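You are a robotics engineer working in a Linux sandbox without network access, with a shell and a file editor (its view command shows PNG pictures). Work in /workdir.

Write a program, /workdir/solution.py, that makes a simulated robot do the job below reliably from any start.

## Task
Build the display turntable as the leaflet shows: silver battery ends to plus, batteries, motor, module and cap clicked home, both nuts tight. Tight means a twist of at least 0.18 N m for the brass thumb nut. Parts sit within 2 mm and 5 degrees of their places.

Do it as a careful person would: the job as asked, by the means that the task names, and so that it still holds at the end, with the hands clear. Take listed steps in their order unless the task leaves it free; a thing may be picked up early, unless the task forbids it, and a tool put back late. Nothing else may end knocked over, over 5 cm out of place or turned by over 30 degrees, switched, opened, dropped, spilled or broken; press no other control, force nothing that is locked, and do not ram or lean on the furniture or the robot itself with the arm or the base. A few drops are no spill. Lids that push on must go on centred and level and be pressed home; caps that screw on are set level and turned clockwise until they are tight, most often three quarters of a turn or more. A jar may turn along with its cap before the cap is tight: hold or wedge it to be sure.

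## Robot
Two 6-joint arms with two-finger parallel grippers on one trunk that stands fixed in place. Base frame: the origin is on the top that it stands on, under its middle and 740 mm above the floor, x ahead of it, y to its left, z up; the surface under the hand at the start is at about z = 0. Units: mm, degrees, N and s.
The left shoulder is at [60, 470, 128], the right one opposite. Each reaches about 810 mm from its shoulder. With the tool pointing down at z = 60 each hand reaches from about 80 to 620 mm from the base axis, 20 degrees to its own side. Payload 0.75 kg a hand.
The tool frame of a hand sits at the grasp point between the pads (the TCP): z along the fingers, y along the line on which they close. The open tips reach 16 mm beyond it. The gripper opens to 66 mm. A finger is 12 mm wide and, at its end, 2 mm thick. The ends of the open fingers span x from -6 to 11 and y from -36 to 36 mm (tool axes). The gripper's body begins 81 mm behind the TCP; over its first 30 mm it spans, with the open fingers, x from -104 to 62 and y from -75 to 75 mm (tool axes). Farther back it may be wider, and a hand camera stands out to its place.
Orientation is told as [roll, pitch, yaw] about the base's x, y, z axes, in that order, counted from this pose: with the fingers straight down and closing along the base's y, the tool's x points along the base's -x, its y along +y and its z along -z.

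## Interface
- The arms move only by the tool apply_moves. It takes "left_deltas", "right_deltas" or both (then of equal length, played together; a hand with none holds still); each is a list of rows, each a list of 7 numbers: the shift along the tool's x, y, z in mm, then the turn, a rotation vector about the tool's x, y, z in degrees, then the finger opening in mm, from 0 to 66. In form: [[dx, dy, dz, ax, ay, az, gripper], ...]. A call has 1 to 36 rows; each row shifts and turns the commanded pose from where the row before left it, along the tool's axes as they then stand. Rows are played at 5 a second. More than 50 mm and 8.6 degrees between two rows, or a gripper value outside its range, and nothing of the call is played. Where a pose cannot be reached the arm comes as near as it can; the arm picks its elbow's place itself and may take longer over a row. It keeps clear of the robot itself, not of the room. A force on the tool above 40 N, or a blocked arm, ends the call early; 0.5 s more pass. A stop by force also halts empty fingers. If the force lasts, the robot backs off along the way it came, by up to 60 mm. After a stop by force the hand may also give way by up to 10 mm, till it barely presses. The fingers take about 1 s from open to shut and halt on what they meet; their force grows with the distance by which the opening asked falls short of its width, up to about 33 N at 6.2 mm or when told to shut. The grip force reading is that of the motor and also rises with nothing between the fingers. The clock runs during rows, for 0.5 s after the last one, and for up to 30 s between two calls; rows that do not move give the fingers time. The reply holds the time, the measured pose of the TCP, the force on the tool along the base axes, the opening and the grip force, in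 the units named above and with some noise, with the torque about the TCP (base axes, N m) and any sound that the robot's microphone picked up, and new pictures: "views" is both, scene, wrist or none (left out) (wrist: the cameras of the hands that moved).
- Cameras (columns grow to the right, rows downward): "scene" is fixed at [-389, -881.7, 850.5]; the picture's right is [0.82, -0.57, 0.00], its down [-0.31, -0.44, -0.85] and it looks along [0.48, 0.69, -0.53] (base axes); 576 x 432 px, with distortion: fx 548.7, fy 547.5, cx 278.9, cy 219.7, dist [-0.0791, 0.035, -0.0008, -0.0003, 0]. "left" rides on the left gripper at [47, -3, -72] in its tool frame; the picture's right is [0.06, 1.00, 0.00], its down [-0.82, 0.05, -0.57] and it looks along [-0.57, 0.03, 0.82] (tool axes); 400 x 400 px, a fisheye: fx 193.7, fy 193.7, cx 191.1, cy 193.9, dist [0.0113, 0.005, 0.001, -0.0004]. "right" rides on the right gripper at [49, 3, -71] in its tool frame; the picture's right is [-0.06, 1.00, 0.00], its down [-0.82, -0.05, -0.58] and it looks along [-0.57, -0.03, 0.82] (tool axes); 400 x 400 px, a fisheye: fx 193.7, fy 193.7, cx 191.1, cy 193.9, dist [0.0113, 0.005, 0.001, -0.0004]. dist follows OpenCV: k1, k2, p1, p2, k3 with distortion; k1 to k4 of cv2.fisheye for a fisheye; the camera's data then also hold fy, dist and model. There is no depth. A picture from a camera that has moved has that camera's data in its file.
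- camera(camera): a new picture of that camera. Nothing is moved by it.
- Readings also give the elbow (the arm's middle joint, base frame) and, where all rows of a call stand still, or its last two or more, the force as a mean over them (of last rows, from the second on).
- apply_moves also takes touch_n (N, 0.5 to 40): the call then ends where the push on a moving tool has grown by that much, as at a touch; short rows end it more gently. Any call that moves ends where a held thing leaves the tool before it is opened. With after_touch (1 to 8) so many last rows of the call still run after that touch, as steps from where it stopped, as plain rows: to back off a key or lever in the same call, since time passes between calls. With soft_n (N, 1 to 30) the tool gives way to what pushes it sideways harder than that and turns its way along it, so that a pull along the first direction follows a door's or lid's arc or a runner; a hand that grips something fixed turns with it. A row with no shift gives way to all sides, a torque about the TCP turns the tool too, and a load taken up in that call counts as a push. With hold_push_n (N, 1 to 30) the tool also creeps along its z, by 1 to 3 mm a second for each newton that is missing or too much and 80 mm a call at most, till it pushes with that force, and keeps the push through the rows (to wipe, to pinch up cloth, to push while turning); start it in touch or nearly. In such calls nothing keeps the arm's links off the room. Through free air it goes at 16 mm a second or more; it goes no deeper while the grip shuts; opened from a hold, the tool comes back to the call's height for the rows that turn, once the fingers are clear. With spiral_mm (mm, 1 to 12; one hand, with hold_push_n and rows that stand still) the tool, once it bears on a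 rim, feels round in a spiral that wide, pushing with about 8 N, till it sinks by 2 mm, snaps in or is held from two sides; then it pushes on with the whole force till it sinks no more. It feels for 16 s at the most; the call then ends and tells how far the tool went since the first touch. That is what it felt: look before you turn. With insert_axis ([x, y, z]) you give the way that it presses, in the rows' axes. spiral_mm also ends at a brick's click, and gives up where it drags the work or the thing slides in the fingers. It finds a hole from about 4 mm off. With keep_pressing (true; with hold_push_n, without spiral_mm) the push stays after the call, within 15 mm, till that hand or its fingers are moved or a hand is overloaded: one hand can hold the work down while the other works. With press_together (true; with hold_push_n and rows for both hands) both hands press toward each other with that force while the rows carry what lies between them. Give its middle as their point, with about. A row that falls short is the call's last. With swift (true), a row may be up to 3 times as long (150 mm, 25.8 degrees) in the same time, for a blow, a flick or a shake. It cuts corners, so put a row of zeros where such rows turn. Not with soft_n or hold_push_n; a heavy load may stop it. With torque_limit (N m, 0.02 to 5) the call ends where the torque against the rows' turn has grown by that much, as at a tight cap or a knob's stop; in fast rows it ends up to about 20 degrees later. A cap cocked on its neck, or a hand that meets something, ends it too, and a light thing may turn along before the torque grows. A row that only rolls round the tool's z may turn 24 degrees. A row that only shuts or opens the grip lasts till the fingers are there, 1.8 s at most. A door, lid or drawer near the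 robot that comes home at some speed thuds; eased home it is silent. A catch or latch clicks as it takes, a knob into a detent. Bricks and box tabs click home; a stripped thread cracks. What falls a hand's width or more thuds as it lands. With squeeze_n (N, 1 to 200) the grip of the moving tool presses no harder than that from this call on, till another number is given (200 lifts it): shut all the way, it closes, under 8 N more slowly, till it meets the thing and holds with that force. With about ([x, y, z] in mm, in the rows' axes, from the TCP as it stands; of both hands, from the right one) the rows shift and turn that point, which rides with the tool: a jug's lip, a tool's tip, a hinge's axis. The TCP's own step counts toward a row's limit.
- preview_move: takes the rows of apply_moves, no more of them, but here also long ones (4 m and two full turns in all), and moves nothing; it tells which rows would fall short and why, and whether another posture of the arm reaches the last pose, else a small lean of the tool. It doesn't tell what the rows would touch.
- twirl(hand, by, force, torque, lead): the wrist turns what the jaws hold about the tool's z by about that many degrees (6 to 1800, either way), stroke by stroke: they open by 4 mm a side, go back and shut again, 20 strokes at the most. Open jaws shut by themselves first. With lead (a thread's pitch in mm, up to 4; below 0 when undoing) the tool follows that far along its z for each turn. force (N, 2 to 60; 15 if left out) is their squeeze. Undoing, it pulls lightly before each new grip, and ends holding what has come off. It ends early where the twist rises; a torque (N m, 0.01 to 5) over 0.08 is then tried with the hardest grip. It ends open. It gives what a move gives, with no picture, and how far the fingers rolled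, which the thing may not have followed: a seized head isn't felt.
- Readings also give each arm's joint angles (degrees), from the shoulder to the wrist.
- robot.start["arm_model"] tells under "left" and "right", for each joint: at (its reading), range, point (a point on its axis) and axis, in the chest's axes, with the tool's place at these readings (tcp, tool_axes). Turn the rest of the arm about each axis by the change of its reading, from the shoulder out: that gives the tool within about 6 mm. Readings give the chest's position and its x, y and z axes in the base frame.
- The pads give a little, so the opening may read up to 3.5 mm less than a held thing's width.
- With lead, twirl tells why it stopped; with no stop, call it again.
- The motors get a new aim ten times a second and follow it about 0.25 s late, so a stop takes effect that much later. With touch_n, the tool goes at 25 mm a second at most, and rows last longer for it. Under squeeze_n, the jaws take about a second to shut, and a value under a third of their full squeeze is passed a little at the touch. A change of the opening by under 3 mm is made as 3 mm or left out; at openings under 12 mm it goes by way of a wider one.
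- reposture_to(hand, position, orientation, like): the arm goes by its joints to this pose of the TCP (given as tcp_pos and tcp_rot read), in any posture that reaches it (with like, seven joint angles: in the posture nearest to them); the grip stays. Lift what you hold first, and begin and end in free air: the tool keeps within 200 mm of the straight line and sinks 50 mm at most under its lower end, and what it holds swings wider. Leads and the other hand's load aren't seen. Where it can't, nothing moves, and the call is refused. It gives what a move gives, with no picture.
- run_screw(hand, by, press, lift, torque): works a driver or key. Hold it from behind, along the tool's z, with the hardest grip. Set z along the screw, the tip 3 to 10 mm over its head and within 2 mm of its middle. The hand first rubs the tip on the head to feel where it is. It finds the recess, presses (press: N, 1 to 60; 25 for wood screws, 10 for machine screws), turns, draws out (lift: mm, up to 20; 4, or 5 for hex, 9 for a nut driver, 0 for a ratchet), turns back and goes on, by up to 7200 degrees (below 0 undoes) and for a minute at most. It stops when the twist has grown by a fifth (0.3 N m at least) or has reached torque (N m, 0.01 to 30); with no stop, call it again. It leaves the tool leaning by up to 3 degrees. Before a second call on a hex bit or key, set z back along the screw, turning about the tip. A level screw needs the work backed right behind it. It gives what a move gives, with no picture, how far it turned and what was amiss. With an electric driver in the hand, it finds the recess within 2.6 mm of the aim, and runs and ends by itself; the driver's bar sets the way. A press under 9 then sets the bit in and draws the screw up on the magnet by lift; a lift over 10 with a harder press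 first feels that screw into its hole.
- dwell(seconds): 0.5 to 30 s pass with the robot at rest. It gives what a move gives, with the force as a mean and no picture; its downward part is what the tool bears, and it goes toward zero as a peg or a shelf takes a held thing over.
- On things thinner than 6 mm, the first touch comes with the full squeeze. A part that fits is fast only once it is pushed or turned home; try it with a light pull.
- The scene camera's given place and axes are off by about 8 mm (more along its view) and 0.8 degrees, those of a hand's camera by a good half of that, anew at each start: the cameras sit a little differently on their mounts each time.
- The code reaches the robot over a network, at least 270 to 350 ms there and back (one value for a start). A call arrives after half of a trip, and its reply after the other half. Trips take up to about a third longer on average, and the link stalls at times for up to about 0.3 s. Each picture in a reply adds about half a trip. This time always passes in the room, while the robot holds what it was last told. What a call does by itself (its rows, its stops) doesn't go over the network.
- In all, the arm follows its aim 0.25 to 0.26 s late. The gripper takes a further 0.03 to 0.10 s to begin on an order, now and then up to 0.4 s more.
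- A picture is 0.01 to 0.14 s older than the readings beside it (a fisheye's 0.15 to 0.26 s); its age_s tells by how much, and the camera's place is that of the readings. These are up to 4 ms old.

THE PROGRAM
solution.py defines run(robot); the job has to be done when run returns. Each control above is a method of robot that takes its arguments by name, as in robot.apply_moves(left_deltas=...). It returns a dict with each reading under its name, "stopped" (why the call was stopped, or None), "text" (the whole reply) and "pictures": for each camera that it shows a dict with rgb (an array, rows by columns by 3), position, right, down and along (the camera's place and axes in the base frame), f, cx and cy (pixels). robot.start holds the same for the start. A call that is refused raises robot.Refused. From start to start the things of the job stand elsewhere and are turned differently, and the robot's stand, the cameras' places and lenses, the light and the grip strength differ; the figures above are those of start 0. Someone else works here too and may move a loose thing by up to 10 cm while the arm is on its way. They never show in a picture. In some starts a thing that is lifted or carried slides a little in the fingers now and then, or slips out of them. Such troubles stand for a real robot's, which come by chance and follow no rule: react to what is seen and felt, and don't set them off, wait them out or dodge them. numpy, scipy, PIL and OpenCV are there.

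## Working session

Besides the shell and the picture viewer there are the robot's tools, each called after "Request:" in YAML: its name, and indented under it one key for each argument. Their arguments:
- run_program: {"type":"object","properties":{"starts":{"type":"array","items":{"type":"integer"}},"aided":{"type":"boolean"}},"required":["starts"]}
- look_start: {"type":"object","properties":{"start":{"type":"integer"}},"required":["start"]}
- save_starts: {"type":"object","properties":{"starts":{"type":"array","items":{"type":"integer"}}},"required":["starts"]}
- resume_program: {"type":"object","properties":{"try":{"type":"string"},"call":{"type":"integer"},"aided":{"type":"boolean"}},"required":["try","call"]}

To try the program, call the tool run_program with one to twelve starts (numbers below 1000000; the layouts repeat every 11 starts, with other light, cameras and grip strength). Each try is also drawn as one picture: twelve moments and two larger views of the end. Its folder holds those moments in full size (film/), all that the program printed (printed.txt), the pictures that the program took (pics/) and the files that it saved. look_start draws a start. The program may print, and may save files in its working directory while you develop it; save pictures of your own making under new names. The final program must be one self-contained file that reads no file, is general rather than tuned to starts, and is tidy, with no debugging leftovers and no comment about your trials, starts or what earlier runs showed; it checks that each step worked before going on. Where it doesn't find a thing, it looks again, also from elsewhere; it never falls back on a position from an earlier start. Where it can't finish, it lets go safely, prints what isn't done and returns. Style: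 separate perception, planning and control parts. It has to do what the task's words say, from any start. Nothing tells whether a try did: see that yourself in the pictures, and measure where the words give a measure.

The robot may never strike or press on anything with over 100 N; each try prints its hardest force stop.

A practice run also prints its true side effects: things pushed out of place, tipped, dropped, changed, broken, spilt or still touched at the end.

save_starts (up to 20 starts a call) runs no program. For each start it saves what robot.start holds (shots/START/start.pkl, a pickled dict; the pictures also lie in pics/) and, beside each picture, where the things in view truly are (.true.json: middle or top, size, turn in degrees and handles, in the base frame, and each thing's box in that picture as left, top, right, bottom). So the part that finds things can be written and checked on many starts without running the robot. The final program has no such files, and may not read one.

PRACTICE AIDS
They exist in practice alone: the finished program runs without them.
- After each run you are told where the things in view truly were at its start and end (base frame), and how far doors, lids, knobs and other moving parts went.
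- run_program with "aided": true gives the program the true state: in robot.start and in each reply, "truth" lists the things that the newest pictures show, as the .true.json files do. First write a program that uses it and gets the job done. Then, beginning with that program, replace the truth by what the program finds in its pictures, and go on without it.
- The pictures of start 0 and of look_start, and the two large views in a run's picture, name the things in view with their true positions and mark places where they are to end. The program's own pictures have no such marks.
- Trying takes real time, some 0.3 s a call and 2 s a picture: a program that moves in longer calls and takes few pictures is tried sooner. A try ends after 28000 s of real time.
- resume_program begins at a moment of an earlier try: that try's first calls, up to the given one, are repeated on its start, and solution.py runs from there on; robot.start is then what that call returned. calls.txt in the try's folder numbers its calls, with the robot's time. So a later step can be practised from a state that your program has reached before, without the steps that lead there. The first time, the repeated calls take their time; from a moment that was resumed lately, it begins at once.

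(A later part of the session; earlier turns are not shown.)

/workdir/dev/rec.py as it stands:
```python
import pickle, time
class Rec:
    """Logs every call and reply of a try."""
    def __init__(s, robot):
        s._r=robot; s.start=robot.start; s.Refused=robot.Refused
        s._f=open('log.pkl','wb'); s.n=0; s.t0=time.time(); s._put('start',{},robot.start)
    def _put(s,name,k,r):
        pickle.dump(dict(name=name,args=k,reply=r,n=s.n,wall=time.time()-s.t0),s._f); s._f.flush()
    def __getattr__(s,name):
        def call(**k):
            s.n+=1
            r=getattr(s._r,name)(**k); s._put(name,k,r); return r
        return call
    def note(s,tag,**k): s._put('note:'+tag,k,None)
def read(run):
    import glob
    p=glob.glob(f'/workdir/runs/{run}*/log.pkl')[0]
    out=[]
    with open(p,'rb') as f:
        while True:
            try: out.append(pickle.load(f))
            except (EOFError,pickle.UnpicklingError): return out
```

```bash
cd /workdir; cat src/00_head.py src/10_geometry.py src/20_kit.py
```

```text
"""Builds the display turntable."""

import itertools
from dataclasses import dataclass, field
from functools import cached_property

import cv2
import numpy as np
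from scipy.spatial.transform import Rotation


class Trouble(Exception):
    """A step did not work out."""


class OutOfReach(Trouble):
    """An arm cannot take a pose."""
# =====================================================================================
# Geometry (mm, degrees; a pose is a 4 x 4 matrix)
# =====================================================================================

X, Y, Z = np.eye(3)
RAD = np.pi / 180
POINTING_DOWN = np.diag([-1.0, 1.0, -1.0])


def unit(v):
    v = np.asarray(v, float)
    return v / (np.linalg.norm(v, axis=-1, keepdims=True) + 1e-12)


def length(v):
    return float(np.linalg.norm(v))


def wrap(angle, period=360.0):
    return (angle + period / 2) % period - period / 2


def turn(vector):
    """Rotation matrix of a rotation vector."""
    return cv2.Rodrigues(np.asarray(vector, float) * RAD)[0]


def turn_of(matrix):
    """Rotation vector of a rotation matrix."""
    return Rotation.from_matrix(matrix).as_rotvec(degrees=True)


def turn_between(a, b):
    """The smallest rotation that takes direction a to direction b."""
    axis = np.cross(a, b)
    if length(axis) < 1e-9:
        axis = np.cross(a, X if abs(unit(a)[0]) < 0.9 else Y)
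    return turn(unit(axis) * angle_between(a, b))


def angle_between(a, b):
    return float(np.arctan2(length(np.cross(a, b)), np.dot(a, b)) / RAD)


def heading(v):
    return float(np.arctan2(v[1], v[0]) / RAD)


def pose(rotation=np.eye(3), position=(0, 0, 0)):
    matrix = np.eye(4)
    matrix[:3, :3], matrix[:3, 3] = rotation, position
    return matrix


def shift(x, y, z):
    return pose(position=(x, y, z))


def spin(angle):
    return pose(turn(Z * angle))


def moved(frame, vector):
    return pose(frame[:3, :3], frame[:3, 3] + vector)


def inverse(frame):
    return pose(frame[:3, :3].T, -frame[:3, :3].T @ frame[:3, 3])


def carry(frame, points):
    return np.asarray(points, float) @ frame[:3, :3].T + frame[:3, 3]


def nudge(step):
    """Pose of a six-vector: a shift, then a rotation vector."""
    return pose(turn(step[3:]), step[:3])


def gap(a, b):
    """The six-vector that leads from pose a to pose b, in a's axes."""
    relative = inverse(a) @ b
    return np.r_[relative[:3, 3], turn_of(relative[:3, :3])]


def tilt_of(frame):
    return angle_between(frame[:3, 2], Z)


def circle(count):
    angles = np.arange(count) * 2 * np.pi / count
    return np.c_[np.cos(angles), np.sin(angles), np.zeros(count)]


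class Solid:
    """An upright rod, a box or a ball.

    `edges` names the edges that show well in pictures: t(op), s(ide), b(ottom); with o only
    those that lie on the outline. A solid without height is a mark on a face.
    """

    def __init__(self, kind, x, y, low, high, size, edges, paint):
        self.kind, self.edges, self.paint = kind, edges, paint
        self.centre = np.array([x, y, (low + high) / 2], float)
        self.half = np.array([size[0] / 2, size[1] / 2, max((high - low) / 2, 0.01)])
        self.is_mark = high == low

    def rims(self, spacing):
        """Points on the sharp edges: rows of (point, tangent, one face normal, the other)."""
        rows = []
        if self.kind == "rod":
            out = circle(int(np.clip(2 * np.pi * self.half[0] / spacing, 12, 90)))
            for letter, up in (("t", Z), ("b", -Z)):
                if letter in self.edges:
                    rows += [(self.centre + self.half * (n + up), np.cross(Z, n), up, n)
                             for n in out]
        elif self.kind == "box":
            for along, across, up in ((X, Y, Z), (Y, X, Z), (Z, X, Y)):
                reach = self.half @ along
                count = int(np.clip(2 * reach / spacing, 2, 45))
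                places = np.linspace(-1, 1, count) * max(reach - 1.2, reach / 2)
                for a, b in itertools.product((1, -1), repeat=2):
                    if ("s" if along is Z else "t" if b > 0 else "b") in self.edges:
                        start = self.centre + self.half * (a * across + b * up)
                        rows += [(start + s * along, along, b * up, a * across) for s in places]
        return np.array(rows).reshape(-1, 4, 3)

    def flanks(self, eye, spacing):
        """Points where the rounded surface turns away from the eye, in the same form."""
        to_eye, radius = eye - self.centre, self.half[0]
        if self.kind == "ball":
            sine = min(radius / length(to_eye), 0.99)
            ring = circle(32) @ turn_between(Z, to_eye).T
            out = ring * np.sqrt(1 - sine ** 2) + unit(to_eye) * sine
            return np.stack([self.centre + radius * out, np.cross(unit(to_eye), ring), out, out], 1)
        distance = length(to_eye[:2])
        if self.kind != "rod" or "s" not in self.edges or distance < 1.5 * radius:
            return np.zeros((0, 4, 3))
        count = max(2, int(2 * self.half[2] / spacing))
        heights = np.linspace(-1, 1, count)[:, None] * (self.half[2] - 0.8) * Z
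        angles = heading(to_eye) * RAD + np.array([1, -1]) * np.arccos(radius / distance)
        out = np.repeat(np.c_[np.cos(angles), np.sin(angles), [0, 0]], count, axis=0)
        points = self.centre + radius * out + np.tile(heights, (2, 1))
        return np.stack([points, np.broadcast_to(Z, out.shape), out, out], 1)


def rod(diameter, low, high, at=(0, 0), edges="tsb", paint=None):
    return Solid("rod", *at, low, high, (diameter, diameter), edges, paint)


def box(size, low, high, at=(0, 0), edges="tsb", paint=None):
    return Solid("box", *at, low, high, size, edges, paint)


class Shape:
    """A rigid set of solids; `grain` is the blur in mm that evens out its teeth."""

    def __init__(self, solids, spacing=1.5, grain=0.0):
        self.solids, self.spacing, self.grain = solids, spacing, grain
        rims = [solid.rims(spacing) for solid in solids]
        self.rims = np.concatenate(rims)
        self.rim_owner = np.repeat(np.arange(len(solids)), [len(r) for r in rims])
        self.is_mark = np.array([s.is_mark for s in solids])
        self.outline_only = np.array(["o" in s.edges for s in solids])
        self.bodies = np.flatnonzero(~self.is_mark)
        self.centres = np.array([s.centre for s in solids])[self.bodies, None]
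        self.halves = np.array([s.half for s in solids])[self.bodies, None]
        self.round_axes = np.array([[s.kind != "box", s.kind != "box", s.kind == "ball"]
                                    for s in solids])[self.bodies, None]

    def contour(self, eye):
        """Edge points seen from the eye: points, tangents, outward directions, solids."""
        front = np.einsum("nfk,nk->nf", self.rims[:, 2:], eye - self.rims[:, 0]) > 0
        seen = np.where(self.outline_only[self.rim_owner], front[:, 0] ^ front[:, 1],
                        front[:, 0] | (front[:, 1] & ~self.is_mark[self.rim_owner]))
        flanks = [solid.flanks(eye, self.spacing) for solid in self.solids]
        rows = np.concatenate([self.rims[seen]] + flanks)
        owner = np.r_[self.rim_owner[seen],
                      np.repeat(np.arange(len(flanks)), [len(f) for f in flanks])]
        entry = self.entries(eye, rows[:, 0], 0.3)
        entry[self.bodies[:, None] == owner] = np.inf
        free = entry.min(0) > 1 - 2.0 / np.linalg.norm(rows[:, 0] - eye, axis=1)
        rows, owner = rows[free], owner[free]
        outward = rows[:, 3] + rows[:, 2] * ~self.is_mark[owner, None]
        return rows[:, 0], rows[:, 1], outward, owner

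    def entries(self, eye, points, margin=0.0):
        """For each body, the share of the way from the eye to each point where it is met."""
        half = self.halves + margin
        start, way = (eye - self.centres) / half, (points - eye) / half
        way = np.where(abs(way) < 1e-9, 1e-9, way)
        one, other = (-1 - start) / way, (1 - start) / way
        enter, leave = np.minimum(one, other).max(-1), np.maximum(one, other).min(-1)
        start, way = start * self.round_axes, way * self.round_axes
        a, b = (way * way).sum(-1) + 1e-12, (way * start).sum(-1)
        root = np.sqrt(np.maximum(b * b - a * ((start * start).sum(-1) - 1), 0))
        enter, leave = np.maximum(enter, (-b - root) / a), np.minimum(leave, (root - b) / a)
        return np.where((leave > enter) & (leave > 0), enter, np.inf)

    def hides(self, eye, points, margin):
        entry = self.entries(eye, points, margin).min(0)
        return entry < 1 - 2.0 * margin / np.linalg.norm(points - eye, axis=1)

    def distance(self, points):
        """Signed distance of each point from the shape."""
        offset = abs(points - self.centres)
        radial = np.linalg.norm(offset * self.round_axes, axis=-1, keepdims=True)
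        excess = np.where(self.round_axes, [0, -1e3, -1e3] + radial, offset) - self.halves
        outside = np.linalg.norm(np.maximum(excess, 0), axis=-1)
        return (outside + np.minimum(excess.max(-1), 0)).min(0)


class Fingers:
    """The two wedge-shaped fingers, in the tool's frame."""

    # Cross-sections: z, least and greatest x, and inner and outer y beyond half the opening.
    SECTIONS = np.array([[16.0, -1.6, 8.6, -0.1, 1.5],
                         [-24.0, -16.7, 16.2, 4.2, 19.5],
                         [-48.0, -23.0, 29.0, 3.5, 27.0],
                         [-70.0, -24.0, 29.0, 3.0, 29.0]])
    TIP_Z, TIP_X = 16.0, 3.5
    grain = 0.0

    def __init__(self, opening):
        self.opening = opening

    def section(self, z):
        table = self.SECTIONS[::-1]
        low_x, high_x, inner, outer = (np.interp(z, table[:, 0], table[:, k]) for k in range(1, 5))
        return low_x, high_x, inner + self.opening / 2, outer + self.opening / 2

    def hides(self, eye, points, margin):
        z = np.r_[np.arange(16.0 + margin / 2, -24, -1.5), np.arange(-24.0, -70, -1.5)][:, None]
        low_x, high_x, inner, outer = self.section(z)
        way = points - eye
        share = (z - eye[2]) / np.where(abs(way[:, 2]) < 1e-6, 1e-6, way[:, 2])
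        x, y = eye[0] + share * way[:, 0], abs(eye[1] + share * way[:, 1])
        grow = margin * np.clip(share, 0.4, 1)
        inside = (x > low_x - grow) & (x < high_x + grow) & (y > inner - grow) & (y < outer + grow)
        return (inside & (share > 0) & (share < 1)).any(0)

    def contour(self, eye):
        """The outline of the fingers' ends, in the form that Shape.contour gives."""
        rows = []
        for side in (1, -1):
            corners = np.array([(x, side * y, z) for z in self.SECTIONS[:2, 0]
                                for x in self.section(z)[:2] for y in self.section(z)[2:]])
            seen = corners - eye
            hull = cv2.convexHull(np.float32(seen[:, :2] / seen[:, 2:]), returnPoints=False).ravel()
            for a, b in zip(hull, np.roll(hull, 1)):
                edge = corners[b] - corners[a]
                if min(a, b) < 4 and length(edge) > 5:
                    shares = np.linspace(0.1, 0.9 if length(edge) < 20 else 0.8, 14)
                    points = corners[a] + (shares if a < 4 else 1 - shares)[:, None] * edge
                    rows += [(p, unit(edge), p - corners.mean(0)) for p in points]
        rows = np.array(rows)
        return rows[:, 0], rows[:, 1], rows[:, 2], np.zeros(len(rows), int)

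    def surface(self):
        """Points on the fingers, for clearance checks."""
        points = []
        for z in np.r_[np.arange(16.0, -10, -4), np.arange(-12.0, -71, -6)]:
            low_x, high_x, inner, outer = self.section(z)
            points += [(x, side * y, z) for side in (1, -1) for y in (inner, outer)
                       for x in np.linspace(low_x, high_x, 3 if z > 0 else 6)]
        return np.array(points)
# =====================================================================================
# The kit: its parts, and their places as the leaflet shows them
# =====================================================================================

BOARD_TOP = 10.0
BOARD_SIZE = np.array([300.0, 800.0])
DECK = 19.0
POST_TOP = 68.0
STUD_TOP = 83.0
STUDS = [(-58.0, 78.0), (58.0, -78.0)]
HOLDERS = [(18.0, 61.1), (-20.0, 61.1)]
SOCKET = (54.0, 19.8)
MOTOR_RING = (-36.2, -10.0)
SHAFTS = {"white": (-28.45, -40.05, 39.0), "yellow": (-1.0, -54.55, 44.0),
          "blue": (18.0, -30.0, 49.0), "red": (0.0, 0.0, 54.0)}
PIN_LENGTH = 16.0


def chassis_shape():
    paint = DECK + 0.15
    solids = [box((150.3, 190.4), 13, 18.2, edges="tsbo"),
              box((22.6, 36.3), paint, paint, SOCKET, "t"),
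              box((18.6, 32.3), paint, paint, SOCKET, "t"),
              rod(8.9, paint, paint, (SOCKET[0], SOCKET[1] - 8.1), "t"),
              rod(32, DECK, DECK + 6, MOTOR_RING, "")]
    for x, y in HOLDERS:
        solids += [box((8.7, 8.7), paint, paint, (x, 26.6), "t"),
                   box((12.8, 52), DECK, 22.6, (x, y), "")]
        solids += [box((14.6, 3), DECK, 35, (x, y + end), "tso") for end in (27.8, -27.8)]
        solids += [box((21, 6.3), DECK, 30.2, (x, y + end), "") for end in (18, -18)]
    for x, y, top in SHAFTS.values():
        solids += [rod(8.8, DECK, top, (x, y)), rod(4, top, top + PIN_LENGTH, (x, y), "")]
    for x, y in itertools.product((58, -58), (78, -78)):
        solids.append(rod(11.75, DECK, POST_TOP, (x, y), "ts"))
    solids += [rod(6, POST_TOP, STUD_TOP, at, "") for at in STUDS]
    return Shape(solids, spacing=2.5)


CHASSIS = chassis_shape()
```

```bash
cd /workdir; cat src/30_perception.py
```

```text
# =====================================================================================
# Perception
# =====================================================================================


def camera_pose(shot):
    axes = np.array([shot["right"], shot["down"], shot["along"]], float).T
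    return pose(Rotation.from_matrix(axes).as_matrix(), shot["position"])


class Picture:
    """A picture of a hand's fisheye camera, with where the hand was."""

    def __init__(self, shot, joints, opening, calibration):
        self.rgb = np.asarray(shot["rgb"])
        self.focal = np.array([shot["f"], shot.get("fy", shot["f"])])
        self.middle = np.array([shot["cx"], shot["cy"]])
        self.bend = np.r_[np.asarray(shot["dist"], float)[3::-1], 1.0]
        self.joints, self.fingers, self._slopes = joints, Fingers(opening), {}
        self.locate(calibration)

    def locate(self, calibration):
        self.hand = calibration.hand(self.joints)
        self.camera = self.hand @ calibration.mount
        self.eye = self.camera[:3, 3]

    def pixels(self, points):
        """Pixels of points that are given in the camera's frame."""
        radius = np.hypot(points[..., 0], points[..., 1])
        angle = np.arctan2(radius, points[..., 2])
        scale = angle * np.polyval(self.bend, angle ** 2) / np.maximum(radius, 1e-9)
        return self.middle + self.focal * points[..., :2] * scale[..., None]

    def project(self, points):
        return self.pixels(carry(inverse(self.camera), points))

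    def rays(self, pixels):
        flat = (np.asarray(pixels, float) - self.middle) / self.focal
        bent = angle = np.linalg.norm(flat, axis=-1, keepdims=True)
        for _ in range(5):
            angle = bent / np.polyval(self.bend, angle ** 2)
        rays = np.concatenate([unit(flat) * np.sin(angle), np.cos(angle)], -1)
        return rays @ self.camera[:3, :3].T

    def at_height(self, pixels, height):
        rays = self.rays(pixels)
        return self.eye + rays * (height - self.eye[2]) / np.minimum(rays[..., 2:], -1e-3)

    def in_frame(self, pixels):
        size = np.array(self.rgb.shape[1::-1])
        inside = ((pixels > 3) & (pixels < size - 4)).all(-1) & (pixels[..., 1] < 0.85 * size[1])
        return inside & (np.linalg.norm(pixels - self.middle, axis=-1) < 200)

    def slopes(self, blur):
        """Gradients of the linear light, and the gain that turns them into grey levels."""
        if blur not in self._slopes:
            light = cv2.GaussianBlur((self.rgb.astype(np.float32) / 255) ** 2.2, (0, 0), blur)
            level = cv2.GaussianBlur(light, (0, 0), 1.0).mean(2) + 0.005
            self._slopes[blur] = (cv2.Scharr(light, -1, 1, 0) / 32, cv2.Scharr(light, -1, 0, 1) / 32,
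                                  255 / 2.2 * level ** (1 / 2.2 - 1) * np.hypot(1, blur - 0.5))
        return self._slopes[blur]

    def edges_near(self, pixels, normals, reach, blur):
        """For each pixel, how far along its normal an edge lies, and how sure that is."""
        steps = np.arange(-int(5 * max(reach, 1)), int(5 * max(reach, 1)) + 1) * 0.5
        line = np.float32(pixels[:, None] + steps[:, None] * normals[:, None])
        dx, dy, gain = (cv2.remap(layer, line, None, cv2.INTER_CUBIC) for layer in self.slopes(blur))
        nx, ny = np.float32(normals[:, None, :1]), np.float32(normals[:, None, 1:])
        across = np.linalg.norm(dx * nx + dy * ny, axis=2)
        along = np.linalg.norm(dy * nx - dx * ny, axis=2)
        before, here, after = across[:, :-2], across[:, 1:-1], across[:, 2:]
        peak = (here > before) & (here >= after)
        place = steps[1:-1] + peak * 0.25 * (before - after) / np.minimum(
            before - 2 * here + after, -1e-9)
        strength = np.maximum(((across - 1.5 * along) * gain)[:, 1:-1] - 2, 0)
        weight = peak * strength / (strength + 6) * np.exp(-0.5 * (place / reach) ** 2)
        total = weight.sum(1)
        return (weight * place).sum(1) / (total + 1e-9), total / (total + 0.2)


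@dataclass
class Fit:
    """A shape's pose as found in pictures."""
    pose: np.ndarray
    score: float
    information: np.ndarray
    points: int


def visible_contour(shape, frame, picture, hiders):
    """The edge points of a shape at that pose which the picture can show."""
    contour = shape.contour(carry(inverse(frame), picture.eye))
    points = carry(frame, contour[0])
    seen = picture.in_frame(picture.project(points))
    if not isinstance(shape, Fingers):
        for hider, place in [(picture.fingers, picture.hand), *hiders]:
            back = inverse(place)
            seen[seen] = ~hider.hides(carry(back, picture.eye), carry(back, points[seen]), 1.2)
    return [column[seen] for column in contour]


def edge_equations(contour, frame, picture, reach, grain=0.0):
    """Offsets of the picture's edges from the contour, their weights and their Jacobian."""
    points, tangents = contour[:2]
    to_camera = inverse(picture.camera) @ frame
    local = carry(to_camera, points)
    pixels = picture.pixels(local)
    slopes = np.stack([picture.pixels(local + 0.1 * axis) - pixels
                       for axis in to_camera[:3, :3].T], -1) * 10
    along = unit(np.einsum("nij,nj->ni", slopes, tangents))
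    normals = np.c_[-along[:, 1], along[:, 0]]
    blur = max(0.5, round(2 * grain * picture.focal[0] / length(local.mean(0))) / 2)
    offsets, weights = picture.edges_near(pixels, normals, reach, blur)
    pull = np.einsum("ni,nij->nj", normals, slopes)
    return offsets, weights, np.c_[pull, np.cross(points, pull) * RAD]


def fit_shape(shape, guess, pictures, spread, reaches=(3, 2, 1.4, 1, 0.8), hiders=(), start=None):
    """Moves a shape from a guess onto the edges in the pictures.

    `spread` is how far the guess may be off, along and about its own axes.
    """
    frame = guess if start is None else start
    prior = np.diag(1 / np.square(spread, dtype=float))
    information, found = np.zeros((6, 6)), np.zeros(0)
    for reach in reaches:
        contours = [(visible_contour(shape, frame, p, hiders), p) for p in pictures]
        contours = [(contour, p) for contour, p in contours if len(contour[0]) > 5]
        if not contours:
            return Fit(frame, 0.0, np.zeros((6, 6)), 0)
        for _ in range(2):
            offsets, found, jacobian = map(np.concatenate, zip(
                *(edge_equations(contour, frame, p, reach, shape.grain) for contour, p in contours)))
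            weighted = jacobian.T * found / max(reach, 1) ** 2
            information = weighted @ jacobian
            back = np.kron(np.eye(2), frame[:3, :3].T @ guess[:3, :3])
            step = np.linalg.solve(information + back @ prior @ back.T,
                                   weighted @ offsets - back @ prior @ gap(guess, frame))
            frame = frame @ nudge(step)
    return Fit(frame, float(found.mean()), information, len(found))


def ground_view(picture, centre, size, height, scale):
    """The picture as seen from above on a level plane; rows run along x, columns along y."""
    axes = [centre[k] + (np.arange(int(size[k] / scale)) + 0.5) * scale - size[k] / 2
            for k in range(2)]
    points = np.stack([*np.meshgrid(*axes, indexing="ij"),
                       np.full((len(axes[0]), len(axes[1])), float(height))], -1)
    pixels = np.float32(picture.project(points))
    return cv2.remap(picture.rgb, pixels, None, cv2.INTER_LINEAR), pixels, points


def finger_mask(picture):
    """True where the picture shows the scene and not the fingers or the lens's rim."""
    grid = np.stack(np.meshgrid(np.arange(1, 400, 4), np.arange(1, 400, 4)), -1) + 0.5
    far = picture.eye + 500 * picture.rays(grid.reshape(-1, 2))
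    back = inverse(picture.hand)
    hidden = picture.fingers.hides(carry(back, picture.eye), carry(back, far), 4.0)
    clear = picture.in_frame(grid) & ~hidden.reshape(grid.shape[:2])
    return cv2.resize(np.uint8(clear), picture.rgb.shape[1::-1], interpolation=cv2.INTER_NEAREST)


def chassis_guesses(picture):
    """Rough poses of the chassis: a dark deck in a pale surround, with a teal socket."""
    scale = 2.5
    rgb, pixels, points = ground_view(picture, (350, 20), (560, 760), DECK, scale)
    clear = cv2.remap(finger_mask(picture), pixels, None, cv2.INTER_NEAREST) > 0
    if clear.sum() < 2000:
        return []
    tone = np.log(rgb.astype(np.float32) + 8)
    bright = tone.mean(2)
    dark = np.clip((np.percentile(bright[clear], 70) - 0.22 - bright) / 0.15, -1, 1) * clear
    teal = tone[..., 1] - tone[..., 0]
    teal = cv2.GaussianBlur(np.clip((teal - cv2.medianBlur(np.uint8(np.clip(
        teal * 100 + 128, 0, 255)), 15) / np.float32(100) + 1.28) / 0.15, 0, 1) * clear, (0, 0), 3)
    grid = np.stack(np.meshgrid(*[(np.arange(121) - 60) * scale] * 2, indexing="ij"), -1)
    guesses = []
    for yaw in range(0, 360, 8):
        local = grid @ turn(Z * yaw)[:2, :2]
        beyond = (abs(local) - (75, 95)).max(-1)
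        deck = np.float32((beyond < 0) & (beyond > -35)) - ((beyond > 0) & (beyond < 25))
        socket = np.float32((abs(local - (53, 19.5)) < (12, 18)).all(-1))
        score = (cv2.filter2D(np.float32(dark), -1, deck / abs(deck).sum())
                 + 2 * cv2.filter2D(np.float32(teal), -1, socket / socket.sum()))
        best = np.unravel_index(score.argmax(), score.shape)
        guesses.append((score[best], shift(*points[best][:2], 0) @ spin(yaw)))
    return [guess for _, guess in sorted(guesses, key=lambda item: -item[0])[:4]]


def search_chassis(picture, guesses):
    """The best fit of the chassis from rough guesses, or None."""
    fits = []
    for guess in guesses:
        for step in ((0, 0), (8, 0), (-8, 0), (0, 8), (0, -8)):
            fits.append(fit_shape(CHASSIS, guess @ shift(*step, 0), [picture], (30, 30, 10, 4, 4, 8),
                                  (7, 5, 4, 3, 2, 1.4, 1, 0.8)))
            if fits[-1].score > 0.62 and fits[-1].points > 250:
                return fits[-1]
    best = max(fits, key=lambda fit: fit.score * (fit.points > 250), default=None)
    return best if best and best.score > 0.5 and best.points > 250 else None


class Calibration:
    """What an arm's readings are off by, learnt from pictures of the chassis and the fingers.

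    The unknowns are the six joints' zeros, the camera's seat, and the chassis's x, y and yaw.
    """

    SPREAD = np.array([0.01, 1.0, 1.0, 3, 3, 3, 4, 4, 4, 0.4, 0.4, 0.4, 1e3, 1e3, 1e2])

    def __init__(self, chain, mount):
        self.chain, self.given_mount = chain, mount
        self.chassis_views, self.finger_views = [], []
        self.adopt(np.zeros(15))

    def adopt(self, values):
        self.values = values
        self.zeros = values[:6]
        self.mount = self.given_mount @ nudge(values[6:12])
        self.chassis = shift(values[12], values[13], 0) @ spin(values[14])

    def hand(self, joints):
        return self.chain.forward(joints + self.zeros)

    @staticmethod
    def _whitener(fit, noise):
        """Weights for a fit's six-vector, given noise that the picture knows nothing of."""
        cover = np.linalg.inv(fit.information + 1e-6 * np.eye(6)) + np.diag(np.square(noise))
        return np.linalg.cholesky(np.linalg.inv(cover)).T

    def add_chassis(self, picture, fit):
        if not self.chassis_views:
            self.adopt(np.r_[self.values[:12], fit.pose[:2, 3], heading(fit.pose[:3, 0])])
        self.chassis_views.append((picture.joints, inverse(picture.camera) @ fit.pose,
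                                   self._whitener(fit, [0.2] * 3 + [0.06] * 3)))

    def add_fingers(self, picture, fit):
        self.finger_views.append((inverse(picture.camera) @ fit.pose,
                                  self._whitener(fit, [0.3] * 3 + [0.3] * 3)))

    def solve(self):
        def residuals(values):
            self.adopt(values)
            parts = [values / self.SPREAD]
            for joints, seen, weights in self.chassis_views:
                parts.append(weights @ gap(self.hand(joints) @ self.mount @ seen, self.chassis))
            for seen, weights in self.finger_views:
                parts.append(weights @ gap(self.mount @ seen, np.eye(4)))
            return np.concatenate(parts)

        values = self.values
        for round_ in range(4):
            errors = residuals(values)
            slopes = np.stack([residuals(values + 1e-3 * way) - errors
                               for way in np.eye(len(values))], 1) / 1e-3
            weights = np.ones(len(errors))
            for _ in range(4 if round_ else 1):
                step = -np.linalg.solve(slopes.T * weights @ slopes, slopes.T * weights @ errors)
                weights[len(values):] = 1 / (1 + ((errors + slopes @ step)[len(values):] / 3) ** 2)
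            values = values + step
        self.adopt(values)


def find_fingers(picture):
    """Where the fingers truly are before the camera, or None."""
    starts = [picture.hand @ shift(x, y, 0) for x in (0, 4, -4) for y in (0, 4, -4)]
    fits = [fit_shape(picture.fingers, picture.hand, [picture], (5, 5, 5, 0.5, 0.5, 0.5),
                      (6, 4, 3, 2, 1.4, 1), start=start) for start in starts]
    best = max(fits, key=lambda fit: fit.score)
    return best if best.score > 0.5 else None
```

```bash
cd /workdir; cat src/40_control.py; cat dev/m_base.py; cat build.py
```

```text
# =====================================================================================
# Control
# =====================================================================================

JOINTS = [0, 1, 3, 4, 5, 6]


class Chain:
    """An arm's kinematics."""

    def __init__(self, start, side):
        model = start["arm_model"][side]
        chest = np.array(start["chest position"], float)
        self.rest = np.array(model["at"], float)[JOINTS]
        self.limits = np.array(model["range"], float)[JOINTS]
        self.points = np.array(model["point"], float)[JOINTS] + chest
        self.axes = unit(np.array(model["axis"], float)[JOINTS])
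        self.tool = pose(Rotation.from_matrix(np.array(model["tool_axes"]).T).as_matrix(),
                         np.array(model["tcp"]) + chest)
        self.shoulder = self.points[1]
        self.wrist = carry(inverse(self.tool), self.points[4])
        self.span = length(self.points[2] - self.shoulder) + length(self.points[4] - self.points[2])

    def links(self, joints):
        """The joints' axes and points, and the tool's pose."""
        rotation, offset = np.eye(3), np.zeros(3)
        axes, points = np.empty((6, 3)), np.empty((6, 3))
        for k in range(6):
            axes[k], points[k] = rotation @ self.axes[k], rotation @ self.points[k] + offset
            rotation = rotation @ turn(self.axes[k] * (joints[k] - self.rest[k]))
            offset = points[k] - rotation @ self.points[k]
        return axes, points, pose(rotation, offset) @ self.tool

    def forward(self, joints):
        return self.links(joints)[2]

    def jacobian(self, joints, point=(0, 0, 0)):
        """Shift of a point of the tool, and the tool's turn, per degree of each joint."""
        axes, points, tool = self.links(joints)
        return np.vstack([np.cross(axes, carry(tool, point) - points).T * RAD, axes.T]), tool

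    def stretch(self, frame):
        """The share of its full length that the arm needs for that pose."""
        return length(carry(frame, self.wrist) - self.shoulder) / self.span

    def inverse(self, frame, seed=None):
        """Joint angles for a pose, or None if it is out of reach."""
        if self.stretch(frame) > 0.998:
            return None
        joints = self._seed(frame) if seed is None else np.array(seed, float)
        for _ in range(25):
            jacobian, tool = self.jacobian(joints)
            error = np.r_[frame[:3, 3] - tool[:3, 3], turn_of(frame[:3, :3] @ tool[:3, :3].T)]
            if abs(error).max() < 2e-3:
                joints[5] = wrap(joints[5]) if seed is None else joints[5]
                return joints
            step = np.linalg.lstsq(jacobian, error, rcond=None)[0]
            joints = joints + step * min(1.0, 25 / abs(step).max())
        return None

    def _seed(self, frame):
        bearing = heading(carry(frame, self.wrist) - self.shoulder)
        joints = np.array([bearing * self.axes[0, 2], 15.0, 85.0, 0.0, 80.0, 0.0])
        axes, _, tool = self.links(joints)
        level = turn_between(frame[:3, 2], tool[:3, 2]) @ frame[:3, 0]
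        joints[5] = np.arctan2(np.cross(tool[:3, 0], level) @ axes[5], tool[:3, 0] @ level) / RAD
        return joints


class Arm:
    """One arm with its hand. Poses are true ones, as far as the calibration knows them."""

    STIFFNESS = np.array([43.0, 265.0, 227.0, 10.4, 37.0, 10.4]) * RAD  # N m per degree
    DEAD_BAND = np.array([0.3, 1.1, 0.7, 0.2, 0.35, 0.55])              # degrees, from end to end

    def __init__(self, robot, side):
        self.robot, self.side = robot, side
        self.chain = Chain(robot.start, side)
        self.joints = np.array(robot.start[side + "_joint angles"], float)[JOINTS]
        self.heard = ""
        self._read(robot.start)
        self.aim = self.joints.copy()
        self.band = np.array([-self.DEAD_BAND, self.DEAD_BAND]) / 2
        self.opening = float(np.clip(self.width, 0, 66))
        mount = inverse(self.chain.forward(self.joints)) @ camera_pose(robot.start["pictures"][side])
        self.calibration = Calibration(self.chain, mount)

    # ---- state

    @property
    def hand(self):
        return self.calibration.hand(self.joints)

    def _read(self, reply):
        side = self.side
        rotation = Rotation.from_euler("xyz", reply[side + "_tcp_rot"], degrees=True).as_matrix()
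        coarse = np.array(reply[side + "_joint angles"], float)[JOINTS]
        fine = self.chain.inverse(pose(rotation @ POINTING_DOWN, reply[side + "_tcp_pos"]), coarse)
        self.joints = coarse if fine is None else fine
        self.width = reply[side + "_gripper_width"]
        self.squeeze = reply[side + "_grasp_force"]
        self.force = np.array(reply.get(side + "_mean force") or reply[side + "_force"], float)
        self.reply = reply

    def solve(self, frame, seed=None):
        """The readings at which the hand truly is at that pose, or None if out of reach."""
        joints = self.chain.inverse(frame, None if seed is None else seed + self.calibration.zeros)
        if joints is None:
            return None
        joints = joints - self.calibration.zeros
        low, high = self.chain.limits.T
        return joints if ((joints > low + 3) & (joints < high - 3)).all() else None

    # ---- calls to the robot

    def play(self, aims, opening=None, still=1, look=False, **options):
        """Sends the motors' aim through these joint angles; returns a picture if asked to."""
        self.opening = self.opening if opening is None else float(np.clip(opening, 0, 66))
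        before, rows, reached = self.joints, [], []
        here, frame = self.aim, self.chain.forward(self.aim)
        for aim in aims:
            step = gap(frame, self.chain.forward(aim))
            count = int(max(length(step[:3]) / 44, length(step[3:]) / 7.8)) + 1
            for joints in np.linspace(here, aim, count + 1)[1:]:
                following = self.chain.forward(joints)
                rows.append([*map(float, gap(frame, following)), self.opening])
                reached.append(joints)
                frame = following
            here = aim
        rows += [[0.0] * 6 + [self.opening]] * still
        reached += [here] * still
        for first in range(0, len(rows), 36):
            views = "wrist" if look and first + 36 >= len(rows) else "none"
            self.take(self.robot.apply_moves(
                **{self.side + "_deltas": rows[first:first + 36]}, views=views, **options))
            self.aim = reached[:first + 36][-1]
            if self.reply["stopped"] or "short" in self.reply["text"]:
                self.forget_aim()
                return self.look() if look else None
        self._learn_band(self.joints - before)
        if look:
            shot = self.reply["pictures"][self.side]
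            return Picture(shot, self.joints, self.width, self.calibration)
        return None

    def take(self, reply):
        self._read(reply)
        self.heard += " ".join(line for line in reply["text"].splitlines() if "sound" in line)

    def forget_aim(self):
        """After a stop, or a move of the robot's own, the aim is where the arm is."""
        self.aim = self.joints.copy()
        self.band = np.array([-self.DEAD_BAND, self.DEAD_BAND]) / 2

    def look(self):
        return self.play([], still=2, look=True)

    def _learn_band(self, motion):
        """A joint that has just moved shows one end of its dead band."""
        lead = self.aim - self.joints
        for k in np.flatnonzero(abs(motion) > 0.15):
            far = lead[k] - np.sign(motion[k]) * 0.8 * self.DEAD_BAND[k]
            self.band[:, k] = sorted((lead[k], far))

    # ---- free moves

    def route(self, goal, stride):
        """Joint angles along a smooth way round the shoulder to a pose."""
        start, end = self.aim, self.solve(goal)
        if end is None:
            raise OutOfReach(f"the {self.side} arm cannot reach {goal[:3, 3].round()}")
        ends = [self.calibration.hand(joints)[:3, 3] - self.chain.shoulder for joints in (start, end)]
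        polar = np.array([(length(v[:2]), heading(v) * RAD, v[2]) for v in ends])
        count = int(max(length(ends[1] - ends[0]) / stride, abs(end - start)[5] / 7)) + 1
        way = []
        for even in np.arange(1, count + 1) / count:
            share = even - 0.6 * np.sin(2 * np.pi * even) / (2 * np.pi) * (count > 3)
            radius, bearing, height = polar[0] + share * (polar[1] - polar[0])
            blend = start + share * (end - start)
            position = self.chain.shoulder + (radius * np.cos(bearing), radius * np.sin(bearing), height)
            joints = self.solve(pose(self.calibration.hand(blend)[:3, :3], position), blend)
            way.append(blend if joints is None else joints)
        return way

    def go(self, goal, opening=None, look=False, stride=28.0):
        return self.play(self.route(goal, stride), opening, 3 if look else 1, look)

    # ---- fine moves

    def step(self, motion, look=False):
        """Turns the joints by small angles, crossing their dead bands where need be."""
        lead = self.aim - self.joints
        slack = np.where(motion > 0, np.maximum(self.band[1] - lead, 0),
                         np.minimum(self.band[0] - lead, 0))
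        aim = self.aim + motion + slack * np.clip(abs(motion) / (0.25 * self.DEAD_BAND), 0, 1)
        return self.play([aim], still=2 if look else 1, look=look)

    def steer(self, goal, point, ahead, by_wrist, look=False):
        """One step toward a pose along its `ahead` vector, bringing a point of the tool into line.

        The wrist's joints move more finely than the arm's, so the last corrections are theirs.
        """
        jacobian, hand = self.chain.jacobian(self.joints + self.calibration.zeros, point)
        axis = unit(ahead) if length(ahead) > 0 else Z
        aside = carry(goal, point) - carry(hand, point)
        aside -= axis * (aside @ axis)
        twist = turn_of(goal[:3, :3] @ hand[:3, :3].T)
        if not by_wrist:
            return self.step(np.linalg.solve(jacobian, np.r_[ahead + aside, twist]), look)
        motion = np.linalg.solve(jacobian, np.r_[ahead, 0, 0, 0])
        flat = np.eye(3) - np.outer(axis, axis)
        wrist = np.vstack([flat @ jacobian[:3, 3:], axis @ jacobian[3:, 3:]])
        motion[3:] += 0.8 * np.linalg.lstsq(wrist, np.r_[aside, twist @ axis], rcond=None)[0]
        return self.step(motion, look)
from rec import Rec
import json, glob, time
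np.set_printoptions(precision=2,suppress=True,linewidth=200)
def down(position, yaw=0.0, lean=(0,0,0)):
    return pose(turn(np.array(lean,float)) @ turn(Z*yaw) @ POINTING_DOWN, position)
def aim_at(point, local, yaw, lean=(0,0,0)):
    f=down((0,0,0),yaw,lean); f[:3,3]=np.array(point,float)-f[:3,:3]@np.array(local,float); return f
def bearing(arm,p): return heading(np.array(p,float)-arm.chain.shoulder)
def outward(arm,p,angle):
    d=unit(np.r_[(np.array(p,float)-arm.chain.shoulder)[:2],0]); return np.cross(d,Z)*angle
BODY=np.array([(x,y,z) for x in(-104,-60,-20,20,70) for y in(-75,-35,0,35,75) for z in(-70,-111,-160)],float)
def clear(f,ch):
    P=carry(f,np.vstack([Fingers(66).surface(),BODY]))
    L=carry(inverse(ch),P)
    leaf=(abs(L[:,1])<225)&(L[:,0]>150+0.5*L[:,2])&(L[:,2]<300)
    return not leaf.any() and CHASSIS.distance(L).min()>14 and P[:,2].min()>22 and np.hypot(P[:,0],P[:,1]).min()>60
def reach(arm,point,local,yaw,lean=(0,0,0),ch=None):
    for a in (0,8,16,24):
        f=aim_at(point,local,yaw,np.array(lean)+outward(arm,point,a))
        q=arm.solve(f)
        if q is not None and arm.chain.stretch(f)<0.97 and abs(q[5])<170 and (ch is None or clear(f,ch)): return f
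def park(arm):
    s=1 if arm.side=='left' else -1
    arm.go(down((270,s*420,220),0),66)
def calibrate(robot,arm):
    c=arm.calibration
    p=Picture(robot.start['pictures'][arm.side],arm.joints0,66,c)
    f=find_fingers(p); c.add_fingers(p,f); c.solve()
    s=1 if arm.side=='left' else -1
    for spot in ((340,s*60),(340,s*160),(340,-s*20)):
        p=arm.go(reach(arm,(*spot,10),(35,0,200),bearing(arm,(*spot,0))*0.5),look=True)
        f=search_chassis(p,chassis_guesses(p))
        if f: break
    c.add_chassis(p,f); c.solve()
    for yaw,d,lean in ((0,150,(0,0,0)),(70,140,(0,0,0)),(140,140,(0,0,0)),(-70,140,(0,0,0)),(-140,140,(0,0,0)),(0,130,(20*s,0,0)),(0,130,(-20*s,0,0)),(30,170,(0,14,0)),(-30,120,(0,-24,0))):
        centre=c.chassis[:3,3]+(0,0,16)
        g=reach(arm,centre,(35,0,d),bearing(arm,centre)+yaw,lean,c.chassis)
        if g is None: print('no reach');continue
        p=arm.go(g,look=True); robot.note('calib',side=arm.side)
        f=search_chassis(p,[c.chassis]) or search_chassis(p,chassis_guesses(p))
        if f is None: print('no fit'); continue
        e=gap(c.chassis,f.pose); c.add_chassis(p,f); c.solve()
        pass
    print(c.values)
"""build.py [dev_main.py]: concatenates src/*.py into solution.py (with a dev main appended) and dev/lib.py"""
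import glob,sys
text='\n\n'.join(open(f).read() for f in sorted(glob.glob('/workdir/src/*.py')))
open('/workdir/dev/lib.py','w').write(text)
if len(sys.argv)>1: text+='\n\nimport sys; sys.path.insert(0,"/workdir/dev")\n'+open(sys.argv[1]).read()
open('/workdir/solution.py','w').write(text)
```

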